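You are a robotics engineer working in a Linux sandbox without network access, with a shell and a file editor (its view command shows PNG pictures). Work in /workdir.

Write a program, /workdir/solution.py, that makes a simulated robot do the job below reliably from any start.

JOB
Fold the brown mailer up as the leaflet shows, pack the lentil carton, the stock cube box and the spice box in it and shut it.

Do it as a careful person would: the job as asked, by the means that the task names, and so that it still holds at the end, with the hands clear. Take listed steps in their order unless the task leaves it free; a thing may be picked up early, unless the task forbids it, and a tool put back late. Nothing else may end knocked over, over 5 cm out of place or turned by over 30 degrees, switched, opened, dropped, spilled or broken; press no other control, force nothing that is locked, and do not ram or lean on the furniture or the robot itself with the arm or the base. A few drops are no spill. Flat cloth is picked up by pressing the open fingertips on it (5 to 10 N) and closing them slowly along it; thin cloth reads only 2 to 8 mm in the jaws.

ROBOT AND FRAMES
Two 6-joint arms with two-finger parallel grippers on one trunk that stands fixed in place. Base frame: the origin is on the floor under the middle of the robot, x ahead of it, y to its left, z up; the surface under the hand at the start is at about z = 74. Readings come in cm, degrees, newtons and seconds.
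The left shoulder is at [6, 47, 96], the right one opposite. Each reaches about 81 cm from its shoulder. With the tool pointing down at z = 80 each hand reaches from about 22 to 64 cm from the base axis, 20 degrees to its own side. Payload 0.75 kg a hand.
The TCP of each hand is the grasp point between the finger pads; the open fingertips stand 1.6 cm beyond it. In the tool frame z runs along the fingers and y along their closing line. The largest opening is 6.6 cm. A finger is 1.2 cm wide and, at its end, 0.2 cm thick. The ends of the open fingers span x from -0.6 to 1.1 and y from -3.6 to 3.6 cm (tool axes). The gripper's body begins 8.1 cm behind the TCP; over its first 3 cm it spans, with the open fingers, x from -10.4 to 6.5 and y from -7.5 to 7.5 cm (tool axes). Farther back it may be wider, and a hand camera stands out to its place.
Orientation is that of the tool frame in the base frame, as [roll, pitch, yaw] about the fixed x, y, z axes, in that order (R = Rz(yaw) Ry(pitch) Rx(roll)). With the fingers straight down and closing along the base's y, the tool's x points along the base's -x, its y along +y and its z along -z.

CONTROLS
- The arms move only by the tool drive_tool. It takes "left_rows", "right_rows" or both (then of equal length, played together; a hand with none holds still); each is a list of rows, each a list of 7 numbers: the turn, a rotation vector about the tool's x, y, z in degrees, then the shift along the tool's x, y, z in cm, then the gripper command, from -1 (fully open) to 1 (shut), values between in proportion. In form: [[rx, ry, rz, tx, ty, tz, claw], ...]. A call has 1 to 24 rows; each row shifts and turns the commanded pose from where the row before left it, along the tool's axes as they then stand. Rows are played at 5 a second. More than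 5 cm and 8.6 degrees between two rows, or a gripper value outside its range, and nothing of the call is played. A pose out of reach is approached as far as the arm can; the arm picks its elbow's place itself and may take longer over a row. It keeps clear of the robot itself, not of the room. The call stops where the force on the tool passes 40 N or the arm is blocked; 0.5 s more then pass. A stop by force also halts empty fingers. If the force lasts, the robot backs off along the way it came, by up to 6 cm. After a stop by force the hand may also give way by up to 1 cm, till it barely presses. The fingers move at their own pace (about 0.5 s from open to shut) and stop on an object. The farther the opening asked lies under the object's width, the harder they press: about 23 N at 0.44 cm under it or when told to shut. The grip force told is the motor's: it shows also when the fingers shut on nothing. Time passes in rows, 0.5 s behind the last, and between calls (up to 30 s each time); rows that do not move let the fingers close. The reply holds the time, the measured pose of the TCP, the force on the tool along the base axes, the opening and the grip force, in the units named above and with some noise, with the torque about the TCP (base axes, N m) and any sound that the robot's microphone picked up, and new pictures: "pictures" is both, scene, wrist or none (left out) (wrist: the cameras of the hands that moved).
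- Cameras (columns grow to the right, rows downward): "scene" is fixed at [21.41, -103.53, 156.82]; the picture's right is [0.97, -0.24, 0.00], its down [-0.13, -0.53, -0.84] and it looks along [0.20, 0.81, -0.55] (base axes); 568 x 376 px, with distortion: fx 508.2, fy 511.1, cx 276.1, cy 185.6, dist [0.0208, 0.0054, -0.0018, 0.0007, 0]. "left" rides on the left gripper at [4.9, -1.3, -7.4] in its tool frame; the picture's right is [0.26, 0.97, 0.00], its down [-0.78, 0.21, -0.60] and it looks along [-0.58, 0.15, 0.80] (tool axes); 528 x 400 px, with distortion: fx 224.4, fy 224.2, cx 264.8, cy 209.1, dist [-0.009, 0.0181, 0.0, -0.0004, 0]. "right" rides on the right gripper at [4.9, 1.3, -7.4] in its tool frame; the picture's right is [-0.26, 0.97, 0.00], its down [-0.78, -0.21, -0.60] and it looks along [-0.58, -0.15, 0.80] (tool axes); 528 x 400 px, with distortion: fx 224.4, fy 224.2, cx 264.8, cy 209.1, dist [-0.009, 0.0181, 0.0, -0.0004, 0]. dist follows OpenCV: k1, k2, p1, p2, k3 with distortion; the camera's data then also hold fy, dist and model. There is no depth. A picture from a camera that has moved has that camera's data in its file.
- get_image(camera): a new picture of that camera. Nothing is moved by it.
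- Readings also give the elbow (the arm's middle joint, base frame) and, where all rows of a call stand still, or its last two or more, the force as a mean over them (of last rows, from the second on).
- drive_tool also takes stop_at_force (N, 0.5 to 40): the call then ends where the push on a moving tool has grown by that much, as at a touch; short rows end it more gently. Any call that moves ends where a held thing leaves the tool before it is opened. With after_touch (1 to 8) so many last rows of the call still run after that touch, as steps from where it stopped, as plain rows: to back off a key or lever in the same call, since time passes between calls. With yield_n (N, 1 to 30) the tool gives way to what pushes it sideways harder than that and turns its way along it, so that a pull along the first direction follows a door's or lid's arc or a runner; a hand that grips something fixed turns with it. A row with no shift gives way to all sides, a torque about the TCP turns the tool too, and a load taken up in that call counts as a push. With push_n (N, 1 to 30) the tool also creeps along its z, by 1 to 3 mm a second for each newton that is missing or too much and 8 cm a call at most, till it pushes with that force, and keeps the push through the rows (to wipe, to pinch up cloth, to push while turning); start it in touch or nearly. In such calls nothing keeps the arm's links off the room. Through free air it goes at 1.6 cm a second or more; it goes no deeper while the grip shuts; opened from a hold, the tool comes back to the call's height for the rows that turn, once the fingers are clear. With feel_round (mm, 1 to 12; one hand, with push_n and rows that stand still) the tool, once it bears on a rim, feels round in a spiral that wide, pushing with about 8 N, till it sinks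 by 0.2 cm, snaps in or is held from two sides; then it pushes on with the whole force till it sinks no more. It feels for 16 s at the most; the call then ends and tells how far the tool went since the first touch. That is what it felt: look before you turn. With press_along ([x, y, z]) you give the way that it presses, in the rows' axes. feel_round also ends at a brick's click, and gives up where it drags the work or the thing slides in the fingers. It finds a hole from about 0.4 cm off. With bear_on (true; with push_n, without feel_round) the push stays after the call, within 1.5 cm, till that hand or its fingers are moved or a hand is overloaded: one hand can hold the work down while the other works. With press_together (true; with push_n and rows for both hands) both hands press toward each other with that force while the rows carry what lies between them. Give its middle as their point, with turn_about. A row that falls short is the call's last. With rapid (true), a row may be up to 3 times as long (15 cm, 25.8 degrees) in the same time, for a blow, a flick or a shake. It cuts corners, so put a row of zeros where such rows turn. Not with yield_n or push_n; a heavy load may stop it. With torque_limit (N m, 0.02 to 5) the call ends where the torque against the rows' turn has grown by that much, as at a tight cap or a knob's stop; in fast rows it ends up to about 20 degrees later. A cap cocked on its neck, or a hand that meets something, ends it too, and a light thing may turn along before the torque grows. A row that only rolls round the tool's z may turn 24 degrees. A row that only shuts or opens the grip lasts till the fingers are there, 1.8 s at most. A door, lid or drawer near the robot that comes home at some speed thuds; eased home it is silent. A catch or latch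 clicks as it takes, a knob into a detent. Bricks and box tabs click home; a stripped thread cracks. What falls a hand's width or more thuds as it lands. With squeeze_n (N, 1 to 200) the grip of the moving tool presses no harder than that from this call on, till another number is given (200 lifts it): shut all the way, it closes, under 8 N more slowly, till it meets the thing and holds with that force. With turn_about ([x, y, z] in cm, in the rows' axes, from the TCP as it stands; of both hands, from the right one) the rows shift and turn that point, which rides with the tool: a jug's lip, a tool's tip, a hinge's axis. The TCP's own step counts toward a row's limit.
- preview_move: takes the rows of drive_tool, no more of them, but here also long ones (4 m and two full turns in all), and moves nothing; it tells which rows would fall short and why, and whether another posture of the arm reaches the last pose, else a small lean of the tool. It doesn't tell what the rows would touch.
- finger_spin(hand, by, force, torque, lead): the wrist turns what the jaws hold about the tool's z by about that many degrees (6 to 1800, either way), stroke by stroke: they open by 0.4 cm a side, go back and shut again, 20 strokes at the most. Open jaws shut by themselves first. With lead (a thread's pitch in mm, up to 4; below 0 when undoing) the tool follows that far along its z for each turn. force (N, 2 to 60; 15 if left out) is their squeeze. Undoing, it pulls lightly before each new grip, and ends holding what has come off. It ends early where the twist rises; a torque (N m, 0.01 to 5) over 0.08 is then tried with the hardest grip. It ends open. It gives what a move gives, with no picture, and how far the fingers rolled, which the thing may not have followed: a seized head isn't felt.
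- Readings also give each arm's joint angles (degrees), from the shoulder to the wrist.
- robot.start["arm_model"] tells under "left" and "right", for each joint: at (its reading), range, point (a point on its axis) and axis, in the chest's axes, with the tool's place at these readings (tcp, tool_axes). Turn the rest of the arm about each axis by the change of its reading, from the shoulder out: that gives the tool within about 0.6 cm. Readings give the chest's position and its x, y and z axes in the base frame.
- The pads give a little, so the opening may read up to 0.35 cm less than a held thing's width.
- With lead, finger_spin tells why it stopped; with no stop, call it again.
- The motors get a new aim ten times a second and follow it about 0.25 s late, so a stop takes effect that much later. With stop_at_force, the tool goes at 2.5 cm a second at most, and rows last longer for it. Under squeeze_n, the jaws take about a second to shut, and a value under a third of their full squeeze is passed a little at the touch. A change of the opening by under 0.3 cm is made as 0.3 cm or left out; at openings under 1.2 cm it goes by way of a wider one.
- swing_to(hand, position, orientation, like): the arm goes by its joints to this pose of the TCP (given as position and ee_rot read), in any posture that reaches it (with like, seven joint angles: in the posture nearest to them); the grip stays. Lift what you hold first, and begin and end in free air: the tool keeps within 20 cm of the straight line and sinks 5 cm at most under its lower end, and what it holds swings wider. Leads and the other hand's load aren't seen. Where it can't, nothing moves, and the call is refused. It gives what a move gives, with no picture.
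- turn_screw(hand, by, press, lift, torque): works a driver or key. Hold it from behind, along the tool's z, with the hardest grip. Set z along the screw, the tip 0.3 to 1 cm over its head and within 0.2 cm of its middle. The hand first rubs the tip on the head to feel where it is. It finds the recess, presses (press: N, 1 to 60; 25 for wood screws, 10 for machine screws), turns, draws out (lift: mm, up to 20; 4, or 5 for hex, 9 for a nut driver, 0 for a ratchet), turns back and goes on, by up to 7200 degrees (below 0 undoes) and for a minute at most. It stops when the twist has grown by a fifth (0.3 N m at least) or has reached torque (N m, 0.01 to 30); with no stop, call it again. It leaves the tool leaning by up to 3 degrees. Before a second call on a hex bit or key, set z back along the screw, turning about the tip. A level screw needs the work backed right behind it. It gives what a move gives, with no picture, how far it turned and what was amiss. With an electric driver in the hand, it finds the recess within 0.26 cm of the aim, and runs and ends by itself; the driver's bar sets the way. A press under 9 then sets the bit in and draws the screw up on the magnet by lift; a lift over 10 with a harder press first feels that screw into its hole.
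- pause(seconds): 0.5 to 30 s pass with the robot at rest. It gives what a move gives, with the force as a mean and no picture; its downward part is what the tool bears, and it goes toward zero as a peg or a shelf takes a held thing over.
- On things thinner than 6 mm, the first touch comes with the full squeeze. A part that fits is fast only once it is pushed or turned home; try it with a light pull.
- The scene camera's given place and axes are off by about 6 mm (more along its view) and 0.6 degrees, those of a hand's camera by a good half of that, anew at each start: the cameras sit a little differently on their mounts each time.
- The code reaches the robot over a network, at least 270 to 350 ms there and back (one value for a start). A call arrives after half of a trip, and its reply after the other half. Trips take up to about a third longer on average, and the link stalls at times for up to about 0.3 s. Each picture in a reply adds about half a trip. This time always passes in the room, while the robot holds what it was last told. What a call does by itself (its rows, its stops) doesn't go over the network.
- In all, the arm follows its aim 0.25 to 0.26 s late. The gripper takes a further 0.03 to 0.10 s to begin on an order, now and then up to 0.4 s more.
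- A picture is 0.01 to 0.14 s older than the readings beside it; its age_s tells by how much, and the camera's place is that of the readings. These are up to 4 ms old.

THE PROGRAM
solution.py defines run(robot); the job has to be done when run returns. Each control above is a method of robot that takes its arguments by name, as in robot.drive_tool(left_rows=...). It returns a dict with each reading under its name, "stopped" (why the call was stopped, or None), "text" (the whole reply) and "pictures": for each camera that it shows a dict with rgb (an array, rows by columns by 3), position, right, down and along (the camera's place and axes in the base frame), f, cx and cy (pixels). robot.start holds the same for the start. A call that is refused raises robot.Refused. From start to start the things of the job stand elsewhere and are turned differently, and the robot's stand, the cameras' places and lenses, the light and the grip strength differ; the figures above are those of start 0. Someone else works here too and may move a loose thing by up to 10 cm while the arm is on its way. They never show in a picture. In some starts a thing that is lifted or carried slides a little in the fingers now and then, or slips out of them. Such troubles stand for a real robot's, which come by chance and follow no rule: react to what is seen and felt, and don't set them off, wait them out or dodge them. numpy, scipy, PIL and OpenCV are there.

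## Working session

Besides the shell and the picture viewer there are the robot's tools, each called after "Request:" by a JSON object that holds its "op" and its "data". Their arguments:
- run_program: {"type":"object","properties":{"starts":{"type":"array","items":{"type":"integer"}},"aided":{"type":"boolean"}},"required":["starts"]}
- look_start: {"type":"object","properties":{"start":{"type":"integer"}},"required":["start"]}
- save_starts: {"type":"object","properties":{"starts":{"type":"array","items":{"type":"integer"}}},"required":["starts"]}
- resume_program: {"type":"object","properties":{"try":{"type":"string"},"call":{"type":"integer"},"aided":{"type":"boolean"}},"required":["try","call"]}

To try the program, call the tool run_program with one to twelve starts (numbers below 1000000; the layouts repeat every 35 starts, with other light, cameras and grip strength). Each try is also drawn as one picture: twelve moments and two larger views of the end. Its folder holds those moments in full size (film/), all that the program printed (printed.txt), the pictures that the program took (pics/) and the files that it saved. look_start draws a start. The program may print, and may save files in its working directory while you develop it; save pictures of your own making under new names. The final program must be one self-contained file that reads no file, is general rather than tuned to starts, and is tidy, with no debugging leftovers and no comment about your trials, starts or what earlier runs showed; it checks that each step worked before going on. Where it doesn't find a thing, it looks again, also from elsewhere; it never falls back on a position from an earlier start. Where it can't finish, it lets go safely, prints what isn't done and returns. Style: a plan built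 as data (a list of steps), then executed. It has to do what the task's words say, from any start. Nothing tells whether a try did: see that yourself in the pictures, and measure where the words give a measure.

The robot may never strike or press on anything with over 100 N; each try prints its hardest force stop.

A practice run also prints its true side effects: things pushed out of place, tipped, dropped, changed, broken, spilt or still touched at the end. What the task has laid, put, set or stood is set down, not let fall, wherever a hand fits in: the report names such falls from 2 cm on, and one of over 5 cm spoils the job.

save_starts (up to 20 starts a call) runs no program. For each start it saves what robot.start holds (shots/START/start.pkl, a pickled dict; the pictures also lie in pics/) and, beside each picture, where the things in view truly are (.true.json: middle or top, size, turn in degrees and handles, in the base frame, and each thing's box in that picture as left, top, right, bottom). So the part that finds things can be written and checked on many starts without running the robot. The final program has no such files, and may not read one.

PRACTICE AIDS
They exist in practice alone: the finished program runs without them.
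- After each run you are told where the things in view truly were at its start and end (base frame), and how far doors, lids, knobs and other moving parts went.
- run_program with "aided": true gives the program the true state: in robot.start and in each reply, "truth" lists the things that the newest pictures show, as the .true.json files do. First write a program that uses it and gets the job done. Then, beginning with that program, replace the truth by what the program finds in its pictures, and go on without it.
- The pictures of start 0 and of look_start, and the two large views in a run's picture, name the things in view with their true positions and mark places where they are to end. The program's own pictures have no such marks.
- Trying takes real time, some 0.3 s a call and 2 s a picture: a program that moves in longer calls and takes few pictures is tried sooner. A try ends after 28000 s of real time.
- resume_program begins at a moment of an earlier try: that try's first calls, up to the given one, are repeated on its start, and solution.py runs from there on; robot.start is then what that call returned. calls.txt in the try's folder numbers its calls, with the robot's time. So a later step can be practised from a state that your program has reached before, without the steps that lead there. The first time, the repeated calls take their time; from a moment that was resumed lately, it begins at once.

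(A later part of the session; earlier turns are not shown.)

```bash
cd /workdir && cat src/dev.py; cat sum.py; cat t16.py; diff old/ctx5/j_fold.py src/j_fold.py | head -120
```

```text
# ================= dev harness
import pickle, traceback, base64, zlib, io
np.set_printoptions(linewidth=200, suppress=True, precision=1)
LOG = []; LINES = []; STATE = None; FIRST = 0; LAST = 99; HOOK = None
LONG = {'front wall':'front','back wall':'back','lid':'lid','tuck flap':'flap'}; SHORT = {'front':'F','back':'B','lid':'lid','flap':'flap'}
for _h in HANDS:
    for _a,_b,_c in (('front ear','fe','front ear'),('back ear','be','back ear'),('outer wall','o','outer'),('wall top','t','top'),('inner wall','i','inner'),('lid wing','w','wing')):
        SHORT[_h+' '+_c]=_h[0].upper()+_b; LONG[_h+' '+_a]=_h+' '+_c
def note(*a): LINES.append(' '.join(map(str,a)))
class Counted:
    def __init__(s,robot,n): s.r,s.n,s.start,s.Refused,s.T,s.tag=robot,n,robot.start,robot.Refused,{},''
    def __getattr__(s,k):
        f=getattr(s.r,k)
        def g(**a):
            try: r=f(**a)
            except s.Refused as e: s.n+=1; note('    refused',k,str(e)[:150]); raise
            s.n+=1; i=r['text'].find('heard:')
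            if i>=0: note('    #',s.n,r['text'][i:i+60].split('\n')[0])
            if r.get('stopped'): note('    #',s.n,'STOP',r['stopped'][:62],[f.name+':'+str(f.lineno) for f in traceback.extract_stack()[-7:-1] if f.name not in('go','move','play','both','counted')][-1:])
            s.T.update(truth_of(r))
            return r
        return g
def truth_of(reply): return {t['name']:t for t in reply.get('truth',[])}
def true_box(T):
    m=T.get('brown mailer')
    if not m: return None
    ys=[m['yaw']+90]
    for k,off in (('front wall',-90),('back wall',90),('left outer wall',0),('right outer wall',180)):
        t=T.get('brown mailer '+k)
        if t and 'axis' in t: ys.append((np.degrees(np.arctan2(t['axis'][1],t['axis'][0]))+off-ys[0]+180)%360-180+ys[0])
    return on_table(*m['centre'][:2],np.mean(ys))
def true_angles(T): return {v:T['brown mailer '+k]['now'] for k,v in LONG.items() if 'brown mailer '+k in T}
_picture=Cell.picture
def picture(cell,camera,reply=None):
    r=reply or cell.take(cell.robot.get_image(camera=camera)); pic=_picture(cell,camera,r); d=dict(r['pictures'][camera])
    d['rgb']=cv2.imencode('.png',np.asarray(d['rgb'],np.uint8))[1]
    LOG.append(dict(n=cell.robot.n,tag=cell.robot.tag,by=traceback.extract_stack()[-2].name,cam=camera,data=d,frame=(pic.frame.p,pic.frame.R),box=cell.box and (cell.box.p,cell.box.R),truth=truth_of(r),angles=dict(cell.angles),
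        gauge=(cell.gauge.p,cell.gauge.R) if hasattr(cell,'gauge') else None,tips={h:(a.tip.p,a.tip.R,a.width) for h,a in cell.arms.items()}))
    return pic
Cell.picture=picture
_look,_fine,_fit_good,_calibrate=look,fine_fit,fit_good,calibrate
SHARES=[]
def fine_fit(*a):
    r=_fine(*a); SHARES.append(round(float(r[2]),2)); return r
def calibrate(cell):
    cell.sizes=_calibrate(cell)
def look(cell,expected=None,**k):
    cell.robot.T={}; SHARES.clear(); n=len(LOG)
    try: return _look(cell,expected,**k)
    finally:
        for l in LOG[n:]: l['expected']=expected or {}; l['result']=(cell.box.p,cell.box.R,dict(cell.angles))
        T=cell.robot.T; b=true_box(T); A=true_angles(T); s=f'  look {cell.box.p[:2]} {cell.box.yaw:.1f} q{SHARES}'
        if b is not None:
            if not hasattr(cell,'gauge') or cell.robot.tag.startswith('0'): cell.gauge=cell.box@b.inverse(); s+=f' gauge {cell.gauge.out(b.p)[:2]-b.p[:2]} {cell.gauge.yaw:.1f} {cell.sizes.round().astype(int)}'
            e=(cell.gauge@b).inverse()@cell.box; s+=f' err {e.p[:2]} {e.yaw:.1f}'+(f" TILT {T['brown mailer']['tilt']}" if T['brown mailer']['tilt'] else '')
        for n in SHORT:
            est=cell.angles.get(n,0)
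            if n in (expected or {}) or abs(A.get(n,est)-est)>5: s+=f" {SHORT[n]}={est:.0f}"+(f"/{A[n]:.0f}" if n in A else '')
        note(s)
def fit_good(cell,picture,good,guess):
    p,share=_fit_good(cell,picture,good,guess); t=LOG[-1]['truth'].get(good.name); s=f'  {good.name[:5]} {(picture.hand or "scene")[0]} {p.p[:2]} {p.yaw:.0f} s{share:.2f}'
    if p.p[2]>TABLE+0.1: q=cell.box.inverse()@p; s+=f' in {q.p[:2]} {q.yaw:.0f}'
    if t and hasattr(cell,'gauge'): e=(cell.gauge@on_table(*t['centre'][:2],t['yaw']+90)).inverse()@p; s+=f" err {e.p[:2]} {(e.yaw+90)%180-90:.0f}"+(f" TILT {t['tilt']} z{t['centre'][2]}" if t['tilt'] else '')
    note(s); return p,share
def show(cell,tag,cams=('scene',)):
    cell.robot.T={}; old,cell.robot.tag=cell.robot.tag,tag
    for c in cams: cell.picture(c)
    T=cell.robot.T; b=true_box(T); cell.robot.tag=old
    note(f'   [{tag}]',*((f'{(cell.box.inverse()@cell.gauge@b).p[:2]} {(cell.box.inverse()@cell.gauge@b).yaw:.1f} t{T["brown mailer"]["tilt"]}',) if b is not None else ()),*[f'{SHORT[n]}={a:.0f}' for n,a in true_angles(T).items() if abs(a-cell.angles.get(n,0))>3],
      '|',*[f"{h[0]} {cell.box.into(a.tip.p)} e{cell.box.R.T@(a.tip.p-cell.planned_tip(h).p)} w{a.width} F{a.force.round(0)}" for h,a in cell.arms.items() if a.tip.p[2]<86 or h in cams])
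def checkpoint(cell,name):
    d={k:v for k,v in cell.__dict__.items() if k not in('robot','reply','hands','goods','inside')}; d['goods']={g.name:p for g,p in cell.goods.items()}
    class P(pickle.Pickler):
        def persistent_id(s,o):
            if isinstance(o,(Frame,Arm)): return (type(o).__name__,o.__dict__)
    with open(f'state_{name}.pkl','wb') as f: P(f).dump((cell.robot.n,name,d))
def restore(robot,blob):
    global FIRST
    class U(pickle.Unpickler):
        def persistent_load(s,p):
            o=object.__new__(globals()[p[0]]); o.__dict__.update(p[1]); return o
    n,FIRST,d=U(io.BytesIO(zlib.decompress(base64.b64decode(blob)))).load()
    cell=object.__new__(Cell); cell.locked={}; cell.felt=set(); cell.inside=[]; cell.__dict__.update(d); cell.robot=Counted(robot,n); cell.reply=robot.start; cell.take(robot.start)
    cell.hands={h:Hand(cell,h) for h in HANDS}; cell.goods={g:d['goods'][g.name] for g in GOODS if g.name in d['goods']}
    return cell
_look_inside=look_inside
def look_inside(cell,goods):
    cell.robot.T={}; SHARES.clear()
    n=len(LINES)
    try: return _look_inside(cell,goods)
    finally:
        b=true_box(cell.robot.T); LOG[-1]['result']=(cell.box.p,cell.box.R,dict(cell.angles)); s=''
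        fits=[l for l in LINES[n:] if re.match(r'  \w{5} r ',l)]; LINES[n:]=[l for l in LINES[n:] if l not in fits]+[max(fits[i:i+3],key=lambda l:float(re.search(r' s(\S+)',l[8:])[1])) for i in range(0,len(fits),3)]
        if b is not None: e=(cell.gauge@b).inverse()@cell.box; s=f'err {e.p[:2]} {e.yaw:.1f}'
        note(f'  inside q{SHARES} {s}',*[f'{g.name[:2]} {corners_in_box(cell,g)[:,1].min():.1f}..{corners_in_box(cell,g)[:,1].max():.1f}' for g in goods])
_back_off=back_off
def back_off(cell):
    import sys; note('  FAILED:',str(sys.exc_info()[1])[:100]); show(cell,'fail',('scene',*HANDS)); _back_off(cell)
_move=Cell.move; TRACE=set()
MOVES=[]
def move(cell,**k):
    hs=[h for h in HANDS if h in k]
    if 'split' in TRACE and len(hs)==1 and len(k[hs[0]])>1 and any(f.name in TRACE for f in traceback.extract_stack()):
        for g in k[hs[0]]: move(cell,**{**k,hs[0]:[g]})
        return
    try: _move(cell,**k)
    finally:
        if cell.box is not None: MOVES.append(f"#{cell.robot.n} "+' '.join(f'{f.name}:{f.lineno}' for f in [f for f in traceback.extract_stack() if f.name not in('go','move','both')][-1:])+' '+' '.join(f"{h[0]} {cell.box.into(a.tip.p)} e{cell.box.R.T@(a.tip.p-cell.planned_tip(h).p)} r{np.linalg.norm(rotvec(a.tip.R.T@cell.planned_tip(h).R)):.0f} w{a.width} F{(cell.box.R.T@a.force).round(0)}" for h,a in cell.arms.items() if h in k or a.push.any()))
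    f=[f for f in traceback.extract_stack() if f.name in TRACE]
    if f: show(cell,f'{f[-1].name[:4]}{f[-1].lineno}',('scene',*[h for h in HANDS if h in k and 'cams' in TRACE]))
Cell.move=move
def run(robot):
    cell=restore(robot,STATE) if STATE else Cell(Counted(robot,0)); result='done'
    try:
        if HOOK: HOOK(cell)
        for number,step in enumerate(PLAN):
            if not FIRST<=number<=LAST: continue
            checkpoint(cell,number); cell.robot.tag=f'{number}'; note(f'{number} {step.words} #{cell.robot.n}')
            def counted(cell,*a,f=step.action): note('  try'); return f(cell,*a)
            places=step.action in (drag_blank,slide_box); placing=[p for p in PLAN[:number] if p.action in (drag_blank,slide_box)]
            trouble=carry_out(cell,step._replace(action=counted),placing[-1] if placing and not places else None)
            if trouble: result=f'FAILED at {number} {step.words}: {trouble}'; break
        else: checkpoint(cell,LAST+1); note(f'end #{cell.robot.n}')
    except Exception: result='CRASH '+traceback.format_exc()[-900:]
    print(result); note(result)
    pickle.dump(LOG,open('log.pkl','wb')); open('moves.txt','w').write('\n'.join(MOVES)+'\n'); open('dev.txt','w').write('\n'.join(LINES)+'\n')
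# sum.py [count | first-last] : one compact block per run
import sys,glob,re
a=sys.argv[1] if len(sys.argv)>1 else '1'; R=sorted(glob.glob('runs/*'))
R=[r for r in R if int(a.split('-')[0])<=int(r[5:8])<=int(a.split('-')[1])] if '-' in a else R[-int(a):]
for r in R:
    try: T=open(r+'/dev.txt').read().split('\n')
    except OSError: print(r,'no dev'); continue
    out=[]; step=None; steps={}
    for l in T:
        m=re.match(r'(\d+) .* #(\d+)$',l)
        if m: step=int(m[1]); steps[step]=[]; continue
        if step is not None: steps[step].append(l)
    errs=[max(abs(float(x)) for x in m.split()) for l in T if l.startswith(('  look','  inside')) for m in re.findall(r'err \[([^\]]*)\]',l)]
    qs=[float(m.split(',')[-1]) for l in T if l.startswith('  look') for m in re.findall(r'q\[([^\]]+)\]',l)]
    for n,L in steps.items():
        tries=sum(l=='  try' for l in L); looks=[l for l in L if l.startswith('  look')]; s=''
        want={5:'Ri',6:'Rfe',7:'Li',8:'Lbe',9:'B',11:'F',12:'R.e',13:'L.e',14:'[FB]',15:'L[ti]',17:'R[ti]',26:'Lw',27:'Rw',29:'lid|flap'}.get(n)
        if want: s='>'.join(','.join(x.split('/')[-1] for x in re.findall(r' (?:%s)=([-\d/]+)'%want,l)) for l in looks)
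        clicks=sum(l.count('click') for l in L if 'heard' in l); other=[l.split('heard:')[1].strip()[:20] for l in L if 'heard' in l and 'click' not in l]
        ins=[l for l in L if l.startswith('  inside')]
        if ins and n>=22: s+=' '.join(re.findall(r'[a-z]{2} -?[\d.]+\.\.-?[\d.]+',ins[-1]))
        fails=[l[10:60] for l in L if l.startswith('  FAILED')]
        if s or tries>1 or clicks or other or fails: out.append(f"{n}{'x%d'%tries if tries>1 else ''}:{s}{'c'*clicks}"+''.join(f' !{o}' for o in other+fails))
    print(r[5:],'|',[l for l in T if l][-1][:150],f'| err {max(errs,default=0)} q {min(qs,default=0)}'); print('   ',' '.join(out))
import glob,re,sys
for r in sorted(glob.glob('runs/%s*'%sys.argv[1])):
    try: L=[l for l in open(r+'/moves.txt') if 'lift_edge' in l]
    except OSError: continue
    out=[]
    rows=[]
    for l in L:
        m=re.match(r'#(\d+) lift_edge:(\d+) (\w) \[(.*?)\] e\[(.*?)\] r\d+ w([\d.]+) F\[(.*?)\]',l)
        rows.append((int(m[2]),m[3],[float(x) for x in m[4].split()],[float(x) for x in m[5].split()],float(m[6]),[float(x) for x in m[7].split()]))
    first=min(x[0] for x in rows); groups=[]
    for x in rows:
        if x[0]==first: groups.append([])
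        groups[-1].append(x)
    s=''
    for g in groups:
        k=max(i for i,x in enumerate(g) if x[5][2]>19 and x[4]>5.9 and x[2][2]<0.8) if any(x[5][2]>19 and x[4]>5.9 and x[2][2]<0.8 for x in g) else 3
        p=g[k-1]; edge=21.97 if abs(p[2][0])<3 else 15.03
        s+=f" {p[1]}{edge-abs(p[2][1])-p[4]/2:+.2f}/{g[k][4]:.1f}{'ok' if g[-3][4]>4.5 else 'BAD'}"
    print(r[5:],s)
32,34c32,34
< def over_rim(hand, z, lean=37, **more):
<     """A goal for the shut fingers over the hand's own side wall."""
<     return hand.at((-3, -8.8, z), (90, lean, 0), 0, **more)
---
> def over_rim(hand, height, lean=37, **more):
>     """A goal for the shut fingers with their lowest corner over the middle of the hand's own side wall."""
>     return hand.at((-3, -9.6 + 0.5 * cosd(lean), RIM + 0.5 * sind(lean) + height), (90, lean, 0), 0, **more)
39,40c39,40
<     return [over_rim(hand, 9, lean), over_rim(hand, 7.2, lean), over_rim(hand, 5.9, lean, pace=0.3),
<             over_rim(hand, 5.9, lean, push=-force * Z)]
---
>     return [over_rim(hand, 2.7, lean), over_rim(hand, 1, lean), over_rim(hand, -0.1, lean, pace=0.3),
>             over_rim(hand, -0.1, lean, push=-force * Z)]
47c47
< def drag_blank(cell, place, x, opening):
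---
> def drag_blank(cell, place, spot, lean, opening):
52c52
<         return lambda hand: [hand.at((x, -12, z), (90, 20, 0), opening, frame=frame, **more) for z in heights]
---
>         return lambda hand: [hand.at((*spot, z), (90, lean, 0), opening, frame=frame, **more) for z in heights]
78c78
<     card = hand.finger_height(Y)
---
>     card = hand.fingertip(Y)[2]
81c81
<     table = hand.finger_height(-Y)
---
>     table = hand.fingertip(-Y)[2]
84,85c84,90
<     hand.go(outer(-0.9, table + 0.05, tilt + 1.5, push=-Z), outer(0.2, table + 0.05, tilt + 1.5, pace=0.25, push=-Z),
<             inner(0.2, z, tilt, pace=0.2, push=-Z), inner(0.2, z, tilt, push=-24 * Z), inner(0.2, z, tilt, push=press))
---
>     hand.go(outer(-0.9, table + 0.05, tilt + 1.5, push=-Z))
>     for inward in (0.2, 0.45, 0.7, 0.95):
>         hand.go(outer(inward, table + 0.05, tilt + 1.5, pace=0.25, push=-Z))
>         if hand.fingertip(-Y)[1] > y - 0.12:
>             break
>     hand.go(inner(inward, z, tilt, pace=0.2, push=-Z), inner(inward, z, tilt, push=-24 * Z),
>             inner(0.2, z, tilt, push=press))
188c193
<         holder.go(*press_rim(holder, 20))
---
>         holder.go(*press_rim(holder, 22))
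203c208,210
<     if hand.finger_height(Y) > 5.9:
---
>     if rim_stands and holder.fingertip(Y)[2] < RIM - 0.6:
>         raise Failed("the box has slid from under the holding hand")
>     if hand.fingertip(Y)[2] > 5.9:
236c243
<             return over_rim(hand, 5.8 + height, pace=pace, push=-push * Z)
---
>             return over_rim(hand, height - 0.2, pace=pace, push=-push * Z)
270a278
>     cell.felt.add("flap")
283c291
<         force = load * 11 / out
---
>         force = load * np.interp(angle, (60, 120), (17, 12)) / out
288c296,299
<     way = [holder.at((-7, -14, 13), (30, 25, 180), 0), holder.at((-4, -2, 9), PACKING), holder.at((-0.5, -1.2, 4), PACKING)]
---
>     def on_goods(z, **more):
>         return holder.at((-0.3, -0.7, z), (0, 19, 180), **more)
> 
>     way = [holder.at((-7, -14, 13), (30, 25, 180), 0), holder.at((-4, -2, 9), PACKING), on_goods(4)]
290,292c301,303
<     holder.go(*way, holder.at((-0.3, -1.2, 2.8), PACKING), settle=0.15)
<     holder.go(holder.at((-0.3, -1.2, 2.25), PACKING, pace=0.3), holder.at((-0.3, -1.2, 2.25), PACKING, push=-22 * Z))
<     first = cell.angles.get(name + " wing", 0)
---
>     holder.go(*way, on_goods(2.8), settle=0.15)
>     holder.go(on_goods(2.25, pace=0.3), on_goods(2.25, push=-22 * Z))
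>     first = min(30, cell.angles.get(name + " wing", 0))
294,296c305,306
<     hand.go(hand.at((4, -21, 13), (100, 54, 0), 0), behind(first, 2.2, 7.4 if first < 45 else 3.4, 0),
<             behind(first, 2, load=0), behind(first, load=0, pace=1),
<             *[behind(angle, pace=1) for angle in np.linspace(first + 12, top, 10)])
---
>     hand.go(hand.at((4, -21, 13), (100, 54, 0), 0), behind(0, 2.2, 7.4, 0), behind(0, 2, load=0),
>             behind(first, load=0, pace=1), *[behind(angle, pace=0.6) for angle in np.linspace(first + 10, top, 10)])
297a308,309
>     if hand.shortfall < 1.4:
>         cell.felt.add(name + " wing")
```

```bash
cd /workdir && python3 sum.py 68-68; grep lift_edge runs/068_start6/moves.txt | head -90
```

```text
068_start0 | done | err 0.3 q 0.71
    5:17 6x3:0>0>19 7x2:0>16 8:15 9:83 10x2: 11:83 12:92,94 13:96,94 14:87,88 15:80,99cc 17:82,97cc 22:le 2.4..7.5 st -8.3..-3.7 23:le 2.7..7.7 st -8.7..-4.1 sp -3.0..1.5 24x2:le 2.0..7.1 st -7.2..-2.7 sp -2.7..1.9 26:95 27:99 29:91,88
068_start10 | FAILED at 14 push the walls upright: it does not look right | err 0.2 q 0.72
    1x2: !the lentil carton is no longer where it was 5x3:0>0>16 6:18 7:17 8x2:0>17 9:83 11:82 12:-14,93 13:94,93 14x3:76,89>76,90>77,90
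068_start3 | done | err 0.3 q 0.66
    3x2: !the spice box is no longer where it was 4x2: 5x3:0>0>16 6:19 7:17 8:17 9:82 11:83 12:93,93 13:94,92 14:89,90 15:80,99cc 17:80,99cc 22:le 2.5..7.5 st -8.0..-3.4 23:le 2.8..7.9 st -8.6..-4.0 sp -2.9..1.6 24:le 2.2..7.3 st -7.1..-2.4 sp -2.5..2.2 26:95 27:97 29:91,88
068_start34 | FAILED at 8 lift the left back ear: the left hand cannot reach [41.1 11.4 76.1] | err 0.1 q 0.89
    5x2:1>18 6:16 7x4:0>1>0>15 8x5:0>0>0>0>0 !the left hand cannot reach [41.  11.7 76.4] !the left hand cannot reach [41.1 11.4 76.1]
068_start4 | done | err 0.3 q 0.63
    4x2: 5:17 6x2:0>19 7:17 8:14 9:83 11:84 12:92,93 13:96,94 14:85,88 15:81,98cc 17:81,98cc 22:le 2.4..7.7 st -8.7..-4.1 23:le 2.5..7.6 st -8.8..-4.1 sp -3.1..1.9 24:le 2.0..7.2 st -7.2..-2.5 sp -2.6..2.1 26:94 27:97 29:91,89
068_start6 | FAILED at 8 lift the left back ear: the left hand cannot reach [39.7 11.7 76.4] | err 0.1 q 0.84
    5:17 6:19 7x3:0>1>16 8x5:0>0>0>0>0 !the left hand cannot reach [39.4 12.6 76.4] !the left hand cannot reach [39.6 12.1 76.4] !the left hand cannot reach [39.7 11.7 76.4]
068_start8 | done | err 11.4 q 0.11
    1x2: !the lentil carton is no longer where it was 4x3: !the mailer cannot be made out 5:18 6:2 7:16 8:15 9x2:-0>85 !a pose was out of reach 11:83 12:92,94 13:96,94 14:89,88 15:80,99cc 17:80,99cc 22:le 2.4..7.4 st -8.4..-3.8 23:le 2.6..7.8 st -8.6..-4.1 sp -3.0..1.7 24:le 2.1..7.2 st -7.2..-2.6 sp -2.5..2.1 26:96 27:99 29:91,88
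068_start9 | FAILED at 29 shut the lid: it does not look right | err 0.3 q 0.65
    4x2: 5:17 6x5:0>0>0>0>18 7:17 8:16 9:83 10x2: 11:87 12:91,94 13:95,95 14:83,90 15:80,100cc 17:81,99cc 22:le 2.4..7.5 st -8.7..-4.2 23:le 2.5..7.5 st -8.9..-4.3 sp -3.0..1.5 24x2:le 2.5..7.5 st -7.2..-2.6 sp -2.4..2.1 26:94 27:99 29x3:53,53>54,54>54,53
#107 lift_edge:1384 r [ -0.1 -19.7   0.9] e[-0.1  0.  -0. ] r0 w6.19 F[-6. -3.  1.]
#108 lift_edge:1385 r [  0.2 -19.6   0.3] e[0.2 0.2 0. ] r1 w6.17 F[-4. -2. 10.]
#109 lift_edge:1387 r [ -0.  -19.9   0.3] e[-0.  -0.1  0. ] r0 w6.19 F[ 0.  0. 18.]
#110 lift_edge:1392 r [ -0.  -19.8   0.3] e[-0.  -0.1 -0. ] r0 w6.19 F[-5. -3.  2.]
#111 lift_edge:1394 r [  0.  -18.8   0.4] e[ 0.  -0.1  0. ] r0 w6.19 F[-5. -4.  2.]
#112 lift_edge:1397 r [  0.  -18.8   0.2] e[ 0.  -0.2 -0.1] r1 w6.19 F[-5. -5. 20.]
#113 lift_edge:1399 r [  0.  -18.8   0.2] e[ 0.  -0.1 -0.1] r1 w6.1 F[-2. -5. 20.]
#114 lift_edge:1401 r [  0.4 -17.7   2.4] e[ 0.4  0.2 -0.2] r1 w5.83 F[-12. -11.  28.]
#115 lift_edge:1403 r [ -0.1 -18.2   2.9] e[-0.1 -0.3 -0.2] r1 w6.43 F[ 8.  7. -6.]
#116 lift_edge:1404 r [  0.1 -19.5  12. ] e[ 0.1 -0.1  0. ] r0 w6.43 F[ 2.  0. -5.]
#123 lift_edge:1384 r [ -8.6 -12.8   1. ] e[0.  0.  0.1] r0 w6.43 F[-4. -4.  2.]
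#124 lift_edge:1385 r [ -8.4 -12.7   0.4] e[0.2 0.1 0.1] r0 w6.43 F[-1. -2. 10.]
#125 lift_edge:1387 r [ -8.7 -13.    0.4] e[-0.1 -0.1  0. ] r0 w6.46 F[ 1. -1. 18.]
#126 lift_edge:1392 r [ -8.7 -12.8   0.4] e[-0.1  0.  -0. ] r0 w6.17 F[-3. -3.  2.]
#127 lift_edge:1394 r [ -8.6 -11.9   0.4] e[ 0.  -0.2 -0. ] r0 w6.17 F[-4. -5.  3.]
#128 lift_edge:1397 r [ -8.6 -11.8   0.3] e[ 0.  -0.1 -0. ] r0 w6.17 F[-3. -5. 23.]
#129 lift_edge:1399 r [ -8.6 -11.9   0.3] e[ 0.  -0.1 -0.1] r0 w6.1 F[-4. -7. 24.]
#130 lift_edge:1401 r [ -8.2 -10.7   2.4] e[ 0.4  0.3 -0.2] r2 w5.76 F[ -8. -13.  30.]
#131 lift_edge:1403 r [ -8.5 -11.1   2.9] e[ 0.1 -0.1 -0.2] r0 w6.36 F[ 6.  8. -5.]
#132 lift_edge:1404 r [ -8.6 -12.4  11.9] e[ 0.   0.  -0.1] r0 w6.36 F[ 1.  1. -4.]
#139 lift_edge:1384 l [ 0.  19.8  0.9] e[0. 0. 0.] r0 w6.19 F[-2.  5.  2.]
#140 lift_edge:1385 l [ 0.2 19.6  0.3] e[ 0.2 -0.1 -0. ] r0 w6.19 F[-2.  4. 10.]
#141 lift_edge:1387 l [-0.1 20.   0.3] e[-0.1  0.2  0. ] r0 w6.22 F[ 0.  0. 17.]
#142 lift_edge:1392 l [-0.1 19.9  0.2] e[-0.1  0.2 -0.1] r0 w6.22 F[-3.  7.  7.]
#143 lift_edge:1394 l [-0.  19.8  0.2] e[-0.   1.1 -0.1] r2 w6.36 F[-6. 16. 19.]
#144 lift_edge:1394 l [ 0.  19.8  0.1] e[ 0.   1.4 -0.2] r3 w6.41 F[-6. 21. 22.]
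#145 lift_edge:1394 l [ 0.  19.5  0.1] e[ 0.   1.4 -0.2] r2 w6.38 F[-6. 20. 21.]
#146 lift_edge:1394 l [-0.  18.2  0.2] e[-0.   0.3 -0.1] r1 w6.22 F[-2.  4.  3.]
#147 lift_edge:1397 l [-0.  18.2  0.2] e[-0.  -0.4  0. ] r1 w6.12 F[ 4. -9.  8.]
#148 lift_edge:1399 l [-0.  18.8  0.1] e[-0.   0.1 -0.1] r0 w4.94 F[ 1. -1. 12.]
#149 lift_edge:1403 l [-0.1 19.   0.6] e[-0.1  0.3 -0.1] r0 w5.54 F[ 1. -2. -6.]
#150 lift_edge:1404 l [ 0.1 19.3 12. ] e[ 0.1 -0.1 -0. ] r0 w6.6 F[ 0. -1. -4.]
#157 lift_edge:1384 l [-0.  19.8  0.9] e[-0.  0.  0.] r0 w6.19 F[-3.  5.  2.]
#158 lift_edge:1385 l [ 0.1 19.5  0.2] e[ 0.1 -0.2 -0.1] r0 w6.17 F[-0.  3. 10.]
#159 lift_edge:1387 l [ 0.  19.9  0.3] e[0.  0.1 0. ] r0 w6.22 F[-0. -2. 18.]
#160 lift_edge:1392 l [-0.  19.9  0.2] e[-0.   0.1 -0.1] r0 w6.22 F[-3.  6.  5.]
#161 lift_edge:1394 l [ 0.1 19.7  0.1] e[ 0.1  1.1 -0.2] r2 w6.38 F[-6. 17. 17.]
#162 lift_edge:1394 l [ 0.1 19.3  0.2] e[ 0.1  0.9 -0.1] r2 w6.29 F[-4. 12. 13.]
#163 lift_edge:1394 l [ 0.  18.4  0.2] e[ 0.   0.2 -0.1] r0 w6.24 F[-3.  7.  6.]
#164 lift_edge:1397 l [ 0.  18.4  0.2] e[ 0.  -0.2 -0. ] r1 w6.17 F[ 3. -7.  8.]
#165 lift_edge:1399 l [ 0.1 18.8  0.1] e[ 0.1  0.2 -0.1] r0 w5.33 F[1. 1. 9.]
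#166 lift_edge:1403 l [-0.  18.8  0.5] e[-0.   0.1 -0.2] r0 w5.93 F[ 1. -4. -4.]
#167 lift_edge:1404 l [-0.  19.3 12. ] e[-0.  -0.1  0. ] r0 w6.6 F[-0. -1. -4.]
#174 lift_edge:1384 l [-0.  19.8  0.9] e[-0.   0.1  0. ] r0 w6.19 F[-3.  5.  2.]
#175 lift_edge:1385 l [ 0.  19.7  0.3] e[ 0.  -0.1 -0. ] r0 w6.19 F[-1.  5.  8.]
#176 lift_edge:1387 l [-0.1 20.   0.3] e[-0.1  0.2  0. ] r1 w6.22 F[ 0. -0. 18.]
#177 lift_edge:1392 l [-0.1 20.   0.2] e[-0.1  0.2 -0.1] r1 w6.22 F[-4.  7.  5.]
#178 lift_edge:1394 l [-0.  18.9  0.2] e[-0.   0.2 -0.1] r0 w6.19 F[-2.  5.  3.]
#179 lift_edge:1397 l [ 0.  18.8  0.1] e[ 0.   0.2 -0.1] r0 w6.22 F[-2.  6. 20.]
#180 lift_edge:1399 l [ 0.  18.8  0.1] e[ 0.   0.2 -0.1] r0 w6.17 F[-1.  7. 21.]
#181 lift_edge:1401 l [ 0.2 17.3  2.3] e[ 0.2 -0.5 -0.3] r2 w5.88 F[-5. 17. 33.]
#182 lift_edge:1403 l [-0.  17.9  2.8] e[-0.  -0.  -0.2] r0 w6.46 F[ 3. -9. -5.]
#183 lift_edge:1404 l [ 0.1 19.4 12. ] e[ 0.1  0.  -0. ] r0 w6.46 F[-1.  0. -5.]
#190 lift_edge:1384 l [ 8.6 13.   0.9] e[-0.   0.1  0. ] r0 w6.46 F[-3.  6.  2.]
#191 lift_edge:1385 l [ 8.7 12.7  0.3] e[ 0.1 -0.1  0. ] r0 w6.43 F[-1.  3. 11.]
#192 lift_edge:1387 l [ 8.5 12.9  0.3] e[-0.1  0.1  0. ] r0 w6.17 F[-1.  1. 13.]
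#193 lift_edge:1392 l [ 8.5 12.9  0.3] e[-0.1  0.1 -0. ] r0 w6.17 F[-3.  6.  3.]
#194 lift_edge:1394 l [ 8.7 12.3  0.2] e[ 0.1  0.6 -0.1] r1 w6.24 F[-6. 13. 11.]
#195 lift_edge:1394 l [ 8.8 12.   0.3] e[ 0.2  0.5 -0.1] r1 w6.22 F[-5.  9.  7.]
#196 lift_edge:1397 l [ 8.7 11.9  0.2] e[ 0.1  0.1 -0. ] r0 w6.14 F[ 6. -6. 12.]
#197 lift_edge:1399 l [ 8.7 12.2  0.2] e[ 0.1  0.4 -0. ] r0 w5.38 F[ 2. -1. 12.]
#198 lift_edge:1403 l [ 8.6 12.2  0.4] e[ 0.   0.5 -0.3] r0 w5.98 F[ 2. -5. -5.]
#199 lift_edge:1404 l [ 8.5 12.5 11.8] e[-0.1  0.1 -0.2] r0 w6.58 F[ 1. -0. -5.]
#208 lift_edge:1384 l [ 8.6 12.9  0.9] e[-0.  0. -0.] r0 w6.19 F[-0. -1. -5.]
#209 lift_edge:1385 l [ 8.8 12.6  0.3] e[ 0.2 -0.3 -0. ] r1 w6.14 F[ 0. -0.  8.]
#210 lift_edge:1387 l [ 8.6 12.9  0.3] e[-0.   0.1  0. ] r0 w6.19 F[-0.  1. 14.]
#211 lift_edge:1392 l [ 8.5 12.9  0.3] e[-0.1  0.  -0.1] r0 w6.19 F[-3.  6.  3.]
#212 lift_edge:1394 l [ 8.7 12.1  0.2] e[ 0.1  0.4 -0.1] r1 w6.22 F[-4.  8.  5.]
#213 lift_edge:1394 l [ 8.8 11.9  0.2] e[ 0.2  0.4 -0.1] r1 w6.22 F[-3.  8.  4.]
#214 lift_edge:1397 l [ 8.8 11.8  0.2] e[ 0.2  0.1 -0.1] r0 w6.14 F[ 5. -6. 12.]
#215 lift_edge:1399 l [ 8.8 12.1  0.2] e[ 0.2  0.3 -0.1] r0 w5.59 F[ 1.  1. 11.]
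#215 lift_edge:1401 l [ 8.8 12.1  0.2] e[ 0.2  0.3 -0.1] r0 w5.59 F[ 1.  1. 11.]
#231 lift_edge:1384 l [ 8.6 12.9  0.8] e[-0.   0.1 -0.1] r0 w6.19 F[-3.  8.  3.]
#232 lift_edge:1385 l [ 8.7 12.7  0.3] e[ 0.1 -0.2 -0. ] r0 w6.14 F[-4.  7. 12.]
#233 lift_edge:1387 l [ 8.6 12.9  0.3] e[-0.  0.  0.] r0 w6.19 F[-1.  0. 16.]
#234 lift_edge:1392 l [ 8.6 12.9  0.3] e[-0.  0. -0.] r0 w6.17 F[-3.  5.  2.]
#235 lift_edge:1394 l [ 8.8 12.2  0.3] e[ 0.2  0.5 -0. ] r1 w6.22 F[-4.  9.  6.]
#236 lift_edge:1394 l [ 8.8 11.9  0.3] e[ 0.2  0.4 -0.1] r1 w6.22 F[-4.  9.  3.]
#237 lift_edge:1397 l [ 8.8 11.8  0.2] e[ 0.2  0.1 -0. ] r0 w6.14 F[ 6. -7. 10.]
#238 lift_edge:1399 l [ 8.8 12.1  0.2] e[ 0.2  0.4 -0. ] r0 w5.47 F[1. 3. 8.]
#239 lift_edge:1403 l [ 8.5 12.3  0.3] e[-0.1  0.6 -0.4] r1 w6.07 F[ 0. -1. -5.]
#240 lift_edge:1404 l [ 8.5 12.6 11.9] e[-0.1  0.2 -0.1] r0 w6.58 F[ 1. -0. -4.]
#247 lift_edge:1384 l [ 8.7 12.9  0.8] e[ 0.1  0.  -0.1] r0 w6.17 F[-4.  7.  3.]
#248 lift_edge:1385 l [ 8.8 12.7  0.3] e[ 0.2 -0.1  0. ] r0 w6.14 F[-2.  3. 12.]
#249 lift_edge:1387 l [ 8.6 13.   0.3] e[-0.   0.1  0. ] r0 w6.19 F[-1.  1. 16.]
#250 lift_edge:1392 l [ 8.6 12.9  0.3] e[-0.   0.1 -0.1] r0 w6.19 F[-4.  8.  4.]
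#251 lift_edge:1394 l [ 8.6 11.9  0.3] e[-0.   0.2 -0. ] r0 w6.17 F[-3.  7.  2.]
#252 lift_edge:1397 l [ 8.7 11.9  0.2] e[ 0.1  0.2 -0.1] r0 w6.14 F[-4. 10. 22.]
#253 lift_edge:1399 l [ 8.7 11.8  0.2] e[ 0.1  0.1 -0.1] r0 w6.1 F[-4. 10. 23.]
#253 lift_edge:1401 l [ 8.7 11.8  0.2] e[ 0.1  0.1 -0.1] r0 w6.1 F[-4. 10. 23.]
```

```bash
cd /workdir && sed -n '/^28 /,$p' runs/068_start9/dev.txt; grep -n "shut_lid\|tuck_flap\|slide_box" runs/068_start9/moves.txt | tail -32; grep -n "^CARD\|^RIM" src/*.py
```

```text
28 set the box straight #683
  try
  look [39.3  1.3] -0.3 q[0.68] err [ 0.  -0.1] -0.5 Rt=90/82 Ri=90/97 Rw=91/99
29 shut the lid #694
  try
  look [39.6  1.2] 0.0 q[0.87] err [-0.1 -0.2] -0.1 lid=54/53 flap=50/53 Rt=90/82 Ri=90/97 Rw=91/98
  try
  look [42.7  1.2] 6.2 q[0.81] err [-0.1 -0.2] -0.2 lid=55/54 flap=53/54 Rt=90/82 Ri=90/97 Rw=91/98
  try
  look [45.3  1.6] 11.3 q[0.87] err [-0.2 -0.2] -0.2 lid=55/54 flap=52/53 Rt=90/82 Ri=90/97 Rw=91/98
FAILED at 29 shut the lid: it does not look right
226:#417 slide_box:1555 l [-3.   9.3  7.5] e[0.  0.1 0.1] r0 w0.0 F[ 1. -1.  2.] r [ -2.9 -13.    1.6] e[0.1 0.  0. ] r0 w0.0 F[-3. -2.  2.]
227:#418 slide_box:1556 l [-2.9  9.2  6.5] e[ 0.1 -0.   0.3] r1 w0.0 F[-2.  2. 11.] r [ -2.8 -12.9   0.6] e[0.2 0.1 0.2] r0 w0.0 F[-3. -3.  8.]
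228:#419 slide_box:1558 l [-3.2  9.4  5.8] e[-0.2  0.2 -0.4] r1 w0.0 F[ 6. -2. -6.] r [ -2.1 -13.5   0.6] e[ 0.9 -0.5  0.2] r1 w0.0 F[-5. -9. 10.]
229:#420 slide_box:1559 l [-4.9 19.2 13.2] e[0.1 0.  0. ] r0 w0.0 F[ 5. -1. -4.] r [ -4.9 -22.8   7.3] e[ 0.1  0.2 -0.1] r0 w0.0 F[ 5.  5. -3.]
259:#469 slide_box:1555 l [-3.1  9.2  7.3] e[-0.1  0.  -0.1] r0 w0.0 F[0. 1. 3.] r [-3.  -9.3  7.4] e[ 0.  -0.1  0. ] r0 w0.0 F[1. 1. 3.]
260:#470 slide_box:1556 l [-3.   9.1  6.4] e[ 0.  -0.1  0.2] r0 w0.0 F[-1.  2. 14.] r [-2.9 -9.1  6.4] e[0.1 0.1 0.2] r0 w0.0 F[-2. -2. 10.]
261:#471 slide_box:1558 l [-2.3  9.5  6.4] e[0.7 0.3 0.2] r1 w0.0 F[-2.  5.  8.] r [-3.  -9.3  5.9] e[ 0.  -0.1 -0.3] r1 w0.0 F[ 5.  5. -4.]
262:#472 slide_box:1559 l [-5.  19.  13.3] e[ 0.  -0.2  0.1] r0 w0.0 F[ 5. -3. -3.] r [ -4.9 -19.2  13.1] e[ 0.1  0.  -0.1] r0 w0.0 F[ 5.  3. -3.]
357:#684 slide_box:1555 l [-3.   9.3  7.4] e[ 0.   0.1 -0. ] r0 w0.0 F[ 0. -1.  3.] r [-3.1 -9.3  7.4] e[-0.1 -0.1 -0. ] r0 w0.0 F[1. 0. 3.]
358:#685 slide_box:1556 l [-3.   9.2  6.4] e[0.  0.  0.2] r1 w0.0 F[-3.  2. 10.] r [-3.1 -9.2  6.4] e[-0.1 -0.   0.2] r0 w0.0 F[-3. -5. 11.]
359:#686 slide_box:1558 l [-2.2  9.6  6.4] e[0.8 0.4 0.2] r1 w0.0 F[ 7. -3.  2.] r [-2.9 -9.3  6.1] e[ 0.1 -0.1 -0.1] r0 w0.0 F[ 6.  4. -2.]
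360:#687 slide_box:1559 l [-5.  19.3 13.2] e[0.  0.1 0. ] r0 w0.0 F[ 5. -3. -3.] r [ -4.9 -19.1  13.1] e[ 0.1  0.1 -0.1] r0 w0.0 F[ 5.  4. -2.]
363:#696 tuck_flap:1642 r [ 5.9 -0.7 19.4] e[-0.   0.1 -0. ] r0 w5.57 F[2. 1. 3.]
364:#697 tuck_flap:1643 r [ 5.2 -0.7 15.9] e[0.3 0.  0.2] r1 w5.04 F[-8. -4.  6.]
365:#698 tuck_flap:1644 r [-3.4 -0.4  9.2] e[0.4 0.3 1.2] r2 w3.98 F[-1.  1. 12.]
366:#700 shut_lid:1664 r [-4.7 -0.8  9. ] e[ 0.5 -0.1  0.4] r1 w6.05 F[-0. -1. -1.]
367:#701 shut_lid:1667 r [-5.3 -0.6  6.7] e[0.3 0.1 0.3] r1 w6.05 F[-3. -3. 10.]
368:#703 shut_lid:1669 r [ -2.9 -16.   16.9] e[ 0.1 -0.  -0.1] r1 w6.05 F[ 5.  3. -4.]
370:#711 tuck_flap:1642 r [-5.4 -0.8 13.6] e[-0.1 -0.   0.1] r0 w5.6 F[2. 0. 3.]
371:#712 tuck_flap:1643 r [-1.5 -1.6 10.4] e[ 1.3 -0.9 -0.1] r2 w5.01 F[-6. -4.  3.]
372:#713 tuck_flap:1644 r [-3.3 -1.2  7.8] e[ 0.6 -0.5 -0.2] r1 w3.81 F[2. 2. 4.]
373:#715 shut_lid:1664 r [-5.  -0.8  8.7] e[ 0.1 -0.1  0. ] r0 w5.96 F[-1.  1. -3.]
374:#716 shut_lid:1667 r [-5.7 -0.4  6.7] e[-0.1  0.3  0.3] r1 w5.94 F[-3. -3.  8.]
375:#718 shut_lid:1669 r [ -3.  -16.2  17.1] e[ 0.  -0.2  0.1] r0 w5.94 F[ 5.  3. -4.]
377:#726 tuck_flap:1642 r [-5.4 -0.8 13.4] e[-0.  -0.1  0. ] r0 w5.66 F[1. 1. 3.]
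378:#727 tuck_flap:1643 r [-1.7 -1.6 10.3] e[ 1.1 -0.9 -0.1] r2 w4.96 F[-6. -3.  4.]
379:#728 tuck_flap:1644 r [-3.4 -1.2  7.8] e[ 0.5 -0.4 -0.2] r1 w3.78 F[ 0. -1.  3.]
380:#730 shut_lid:1664 r [-4.9 -0.8  8.6] e[ 0.2 -0.1 -0.1] r0 w6.02 F[-5. -3.  3.]
381:#731 shut_lid:1667 r [-5.5 -0.6  6.7] e[0.1 0.1 0.4] r1 w6.02 F[-1. -2. 10.]
382:#733 shut_lid:1669 r [ -2.9 -16.2  17. ] e[ 0.1 -0.2  0. ] r1 w5.99 F[ 2.  1. -4.]
src/b_model.py:4:CARD = 0.3
src/b_model.py:5:RIM = 6.1
src/g_track.py:5:RIMS = {name: np.concatenate([np.linspace([*a, CARD / 2], [*b, CARD / 2], 1 + int(np.hypot(*np.subtract(b, a)) / 3),
src/g_track.py:8:RIM_ENDS = np.cumsum([len(rim) for rim in RIMS.values()])[:-1]
```

```bash
cd /workdir && sed -n '/^4 /,/^10 /p' runs/068_start8/dev.txt; sed -n '/^11 /,$p' runs/068_start10/dev.txt; grep fold_ears runs/068_start10/moves.txt; grep fold_ears runs/068_start0/moves.txt
```

```text
4 slide the blank between the hands #118
  try
  look [33.8  1.5] 14.0 q[0.04, 0.02, 0.05, 0.02, 0.03, 0.05, 0.02, 0.06, 0.06, 0.06, 0.12, 0.21, 0.1, 0.21, 0.11] err [ 2.4 11.4] 32.5 TILT 15
  FAILED: the mailer cannot be made out
   [fail] [-8.2 -8.3] -32.5 t15 | l [-4.6 14.6 21. ] e[ 0.  0. -0.] w6.59 F[-2.  4. -1.] r [-10.9 -10.7  21. ] e[ 0.  0. -0.] w6.59 F[-3. -6. -2.]
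  try
  look [29.9 -9.2] -11.9 q[0.76] err [0. 0.] -0.1 F=0/27
  try
  look [33.7  0.7] 12.0 q[0.76] err [0.1 0. ] 0.1 F=0/26
5 lift the right side's edge #171
  try
  look [33.6  1.3] 11.9 q[0.76] err [-0. -0.] 0.0 F=0/26 Ri=15/18
6 lift the right front ear #189
  try
  look [33.4  1.4] 12.5 q[0.76] err [0.1 0. ] 0.2 F=0/20 Rfe=12/2
7 lift the left side's edge #206
  try
  look [33.6  0.7] 12.2 q[0.77] err [ 0. -0.] 0.2 F=0/20 Li=15/16 Rfe=12/2
8 lift the left back ear #223
  try
  look [34.1 -0.3] 11.6 q[0.76] err [ 0. -0.] 0.3 F=0/20 Lbe=13/15 Rfe=10/2
9 raise the back wall #240
  try
  FAILED: a pose was out of reach
   [fail] [0.  0.1] -0.3 t0 F=20 Lbe=31 Rfe=2 | l [ 8.9 10.4  1.8] e[0. 0. 0.] w4.02 F[-4.  3.  2.] r [-2.8  0.2  0.6] e[0. 0. 0.] w5.0 F[-2. -3. 21.]
  look [33.4 -1.2] 13.0 q[0.76] err [0.1 0. ] 0.1 F=0/20 B=-0/-0 lid=0 Lbe=14/15 Rfe=10/2 Rbe=-0/0
  try
  look [33.9 -1.3] 14.7 q[0.66] err [-0.  0.] 0.4 B=85 lid=-1 Lbe=-11/-10 Rfe=10/2 Rbe=-17
10 slide the blank outward #288
11 raise the front wall #271
  try
  look [41.2  4. ] 5.8 q[0.76] err [-0.1  0.2] 0.1 F=82 Lfe=-14/-15 Rfe=15/-8
12 fold the right ears in #294
  try
  look [41.3  4. ] 5.8 q[0.77] err [-0.1  0.1] 0.0 Rfe=94/-14 Rbe=86/93
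13 fold the left ears in #314
  try
  look [41.4  4.2] 5.7 q[0.72] err [-0.1  0.1] -0.0 Lfe=96/94 Lbe=91/93 Rfe=94/-14 Rbe=85/93
14 push the walls upright #333
  try
  look [41.5  4.2] 5.7 q[0.72] err [-0.   0.1] -0.0 F=76 B=89 Rfe=94/-14 Rbe=86/93
  try
  look [41.6  4.4] 5.6 q[0.72] err [-0.1  0. ] 0.3 F=76 B=90 Rfe=95/-14 Rbe=87/93
  try
  look [41.6  4.4] 5.6 q[0.72] err [-0.1  0. ] 0.2 F=77 B=90 Rfe=95/-14 Rbe=87/93
FAILED at 14 push the walls upright: it does not look right
#299 fold_ears:1458 l [-1.5  4.1  0.5] e[0.  0.1 0. ] r0 w3.58 F[-1.  3. 19.] r [ 5.1 -5.6  2.9] e[-0.1  0.1 -0.1] r0 w0.0 F[-6. -4.  4.]
#301 fold_ears:1461 l [-1.5  4.1  0.5] e[0.  0.1 0. ] r0 w3.58 F[-1.  3. 18.] r [  3. -17.   9.] e[-0. -0.  0.] r0 w0.0 F[ 8.  3. -3.]
#303 fold_ears:1458 l [-1.5  4.1  0.5] e[0.  0.1 0. ] r0 w3.58 F[-1.  2. 18.] r [-4.9 -5.8  3. ] e[-0. -0.  0.] r0 w0.0 F[-7. -4.  2.]
#305 fold_ears:1461 l [-1.5  4.1  0.5] e[0.  0.1 0. ] r0 w3.58 F[-2.  3. 17.] r [ -3.  -17.    8.9] e[ 0.  -0.  -0.1] r0 w0.0 F[ 0.  0. -4.]
#306 fold_ears:1463 l [-1.5  4.1  0.5] e[0.  0.1 0. ] r0 w3.58 F[-1.  3. 18.] r [  0.  -21.1  11.9] e[ 0.  -0.1 -0.1] r0 w0.0 F[-0.  1. -4.]
#318 fold_ears:1458 l [5.1 5.7 3. ] e[-0.2 -0.  -0. ] r0 w0.0 F[-5.  5.  4.] r [-1.6 -4.   0.5] e[-0.1  0.   0.1] r0 w3.59 F[-5. -5. 18.]
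#320 fold_ears:1461 l [ 3.1 17.   8.8] e[ 0.1  0.  -0.2] r0 w0.0 F[ 6. -3. -4.] r [-1.6 -4.   0.5] e[-0.1  0.   0.1] r0 w3.59 F[-3. -4. 17.]
#322 fold_ears:1458 l [-4.7  5.8  2.9] e[0.2 0.1 0. ] r1 w0.0 F[-4.  4.  4.] r [-1.5 -4.   0.5] e[-0.   0.   0.1] r0 w3.59 F[-2. -4. 17.]
#324 fold_ears:1461 l [-2.9 17.   9. ] e[ 0.1  0.  -0. ] r0 w0.0 F[-0. -0. -4.] r [-1.6 -3.9  0.5] e[-0.1  0.1  0.1] r0 w3.59 F[-2. -4. 16.]
#325 fold_ears:1463 l [-0.  21.  11.9] e[-0.   0.  -0.1] r0 w0.0 F[ 0. -1. -6.] r [-1.6 -3.9  0.5] e[-0.1  0.1  0.1] r0 w3.59 F[-2. -2. 17.]
#326 fold_ears:1458 l [-1.4  3.9  0.5] e[ 0.1 -0.1  0. ] r0 w3.59 F[ 1.  0. 13.] r [ 5.2 -5.6  3. ] e[-0.1  0.1 -0.1] r0 w0.0 F[-6. -4.  4.]
#328 fold_ears:1461 l [-1.4  3.9  0.5] e[ 0.1 -0.1  0. ] r0 w3.59 F[-1. -1. 12.] r [  3.2 -16.8   9. ] e[ 0.2  0.2 -0. ] r0 w0.0 F[ 7.  2. -4.]
#330 fold_ears:1458 l [-1.4  3.9  0.5] e[ 0.1 -0.1  0. ] r0 w3.59 F[-0.  1. 12.] r [-4.6 -5.8  2.9] e[ 0.2 -0.1 -0. ] r1 w0.0 F[-7. -4.  3.]
#332 fold_ears:1461 l [-1.4  3.9  0.5] e[ 0.1 -0.1  0. ] r0 w3.59 F[-0.  1. 13.] r [ -3.1 -17.1   9. ] e[-0.1 -0.1  0. ] r0 w0.0 F[-0. -0. -5.]
#333 fold_ears:1463 l [-1.4  3.9  0.5] e[ 0.1 -0.1  0. ] r0 w3.59 F[-1.  1. 13.] r [ -0.2 -21.2  12.1] e[-0.2 -0.2  0.1] r0 w0.0 F[-1. -0. -5.]
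#348 fold_ears:1458 l [5.2 5.7 3.1] e[-0.2  0.   0. ] r0 w0.0 F[-5.  3.  5.] r [-1.4 -3.9  0.5] e[0.1 0.1 0. ] r0 w3.59 F[-2. -2. 15.]
#350 fold_ears:1461 l [ 2.9 17.   9. ] e[-0.1 -0.   0. ] r0 w0.0 F[ 7. -2. -4.] r [-1.4 -3.9  0.5] e[0.1 0.1 0. ] r0 w3.59 F[-2. -2. 15.]
#352 fold_ears:1458 l [-5.   5.8  3. ] e[ 0.2  0.1 -0. ] r0 w0.0 F[-3.  3.  4.] r [-1.4 -3.9  0.5] e[0.1 0.1 0. ] r0 w3.59 F[-1. -2. 15.]
#354 fold_ears:1461 l [-2.8 17.3  8.9] e[ 0.2  0.3 -0.1] r1 w0.0 F[-1. -0. -4.] r [-1.4 -3.9  0.5] e[0.1 0.1 0. ] r0 w3.59 F[-2. -3. 15.]
#355 fold_ears:1463 l [-0.2 21.2 12.2] e[-0.2  0.2  0.2] r0 w0.0 F[-1. -1. -4.] r [-1.4 -3.9  0.5] e[0.1 0.1 0. ] r0 w3.59 F[-2. -2. 14.]
```

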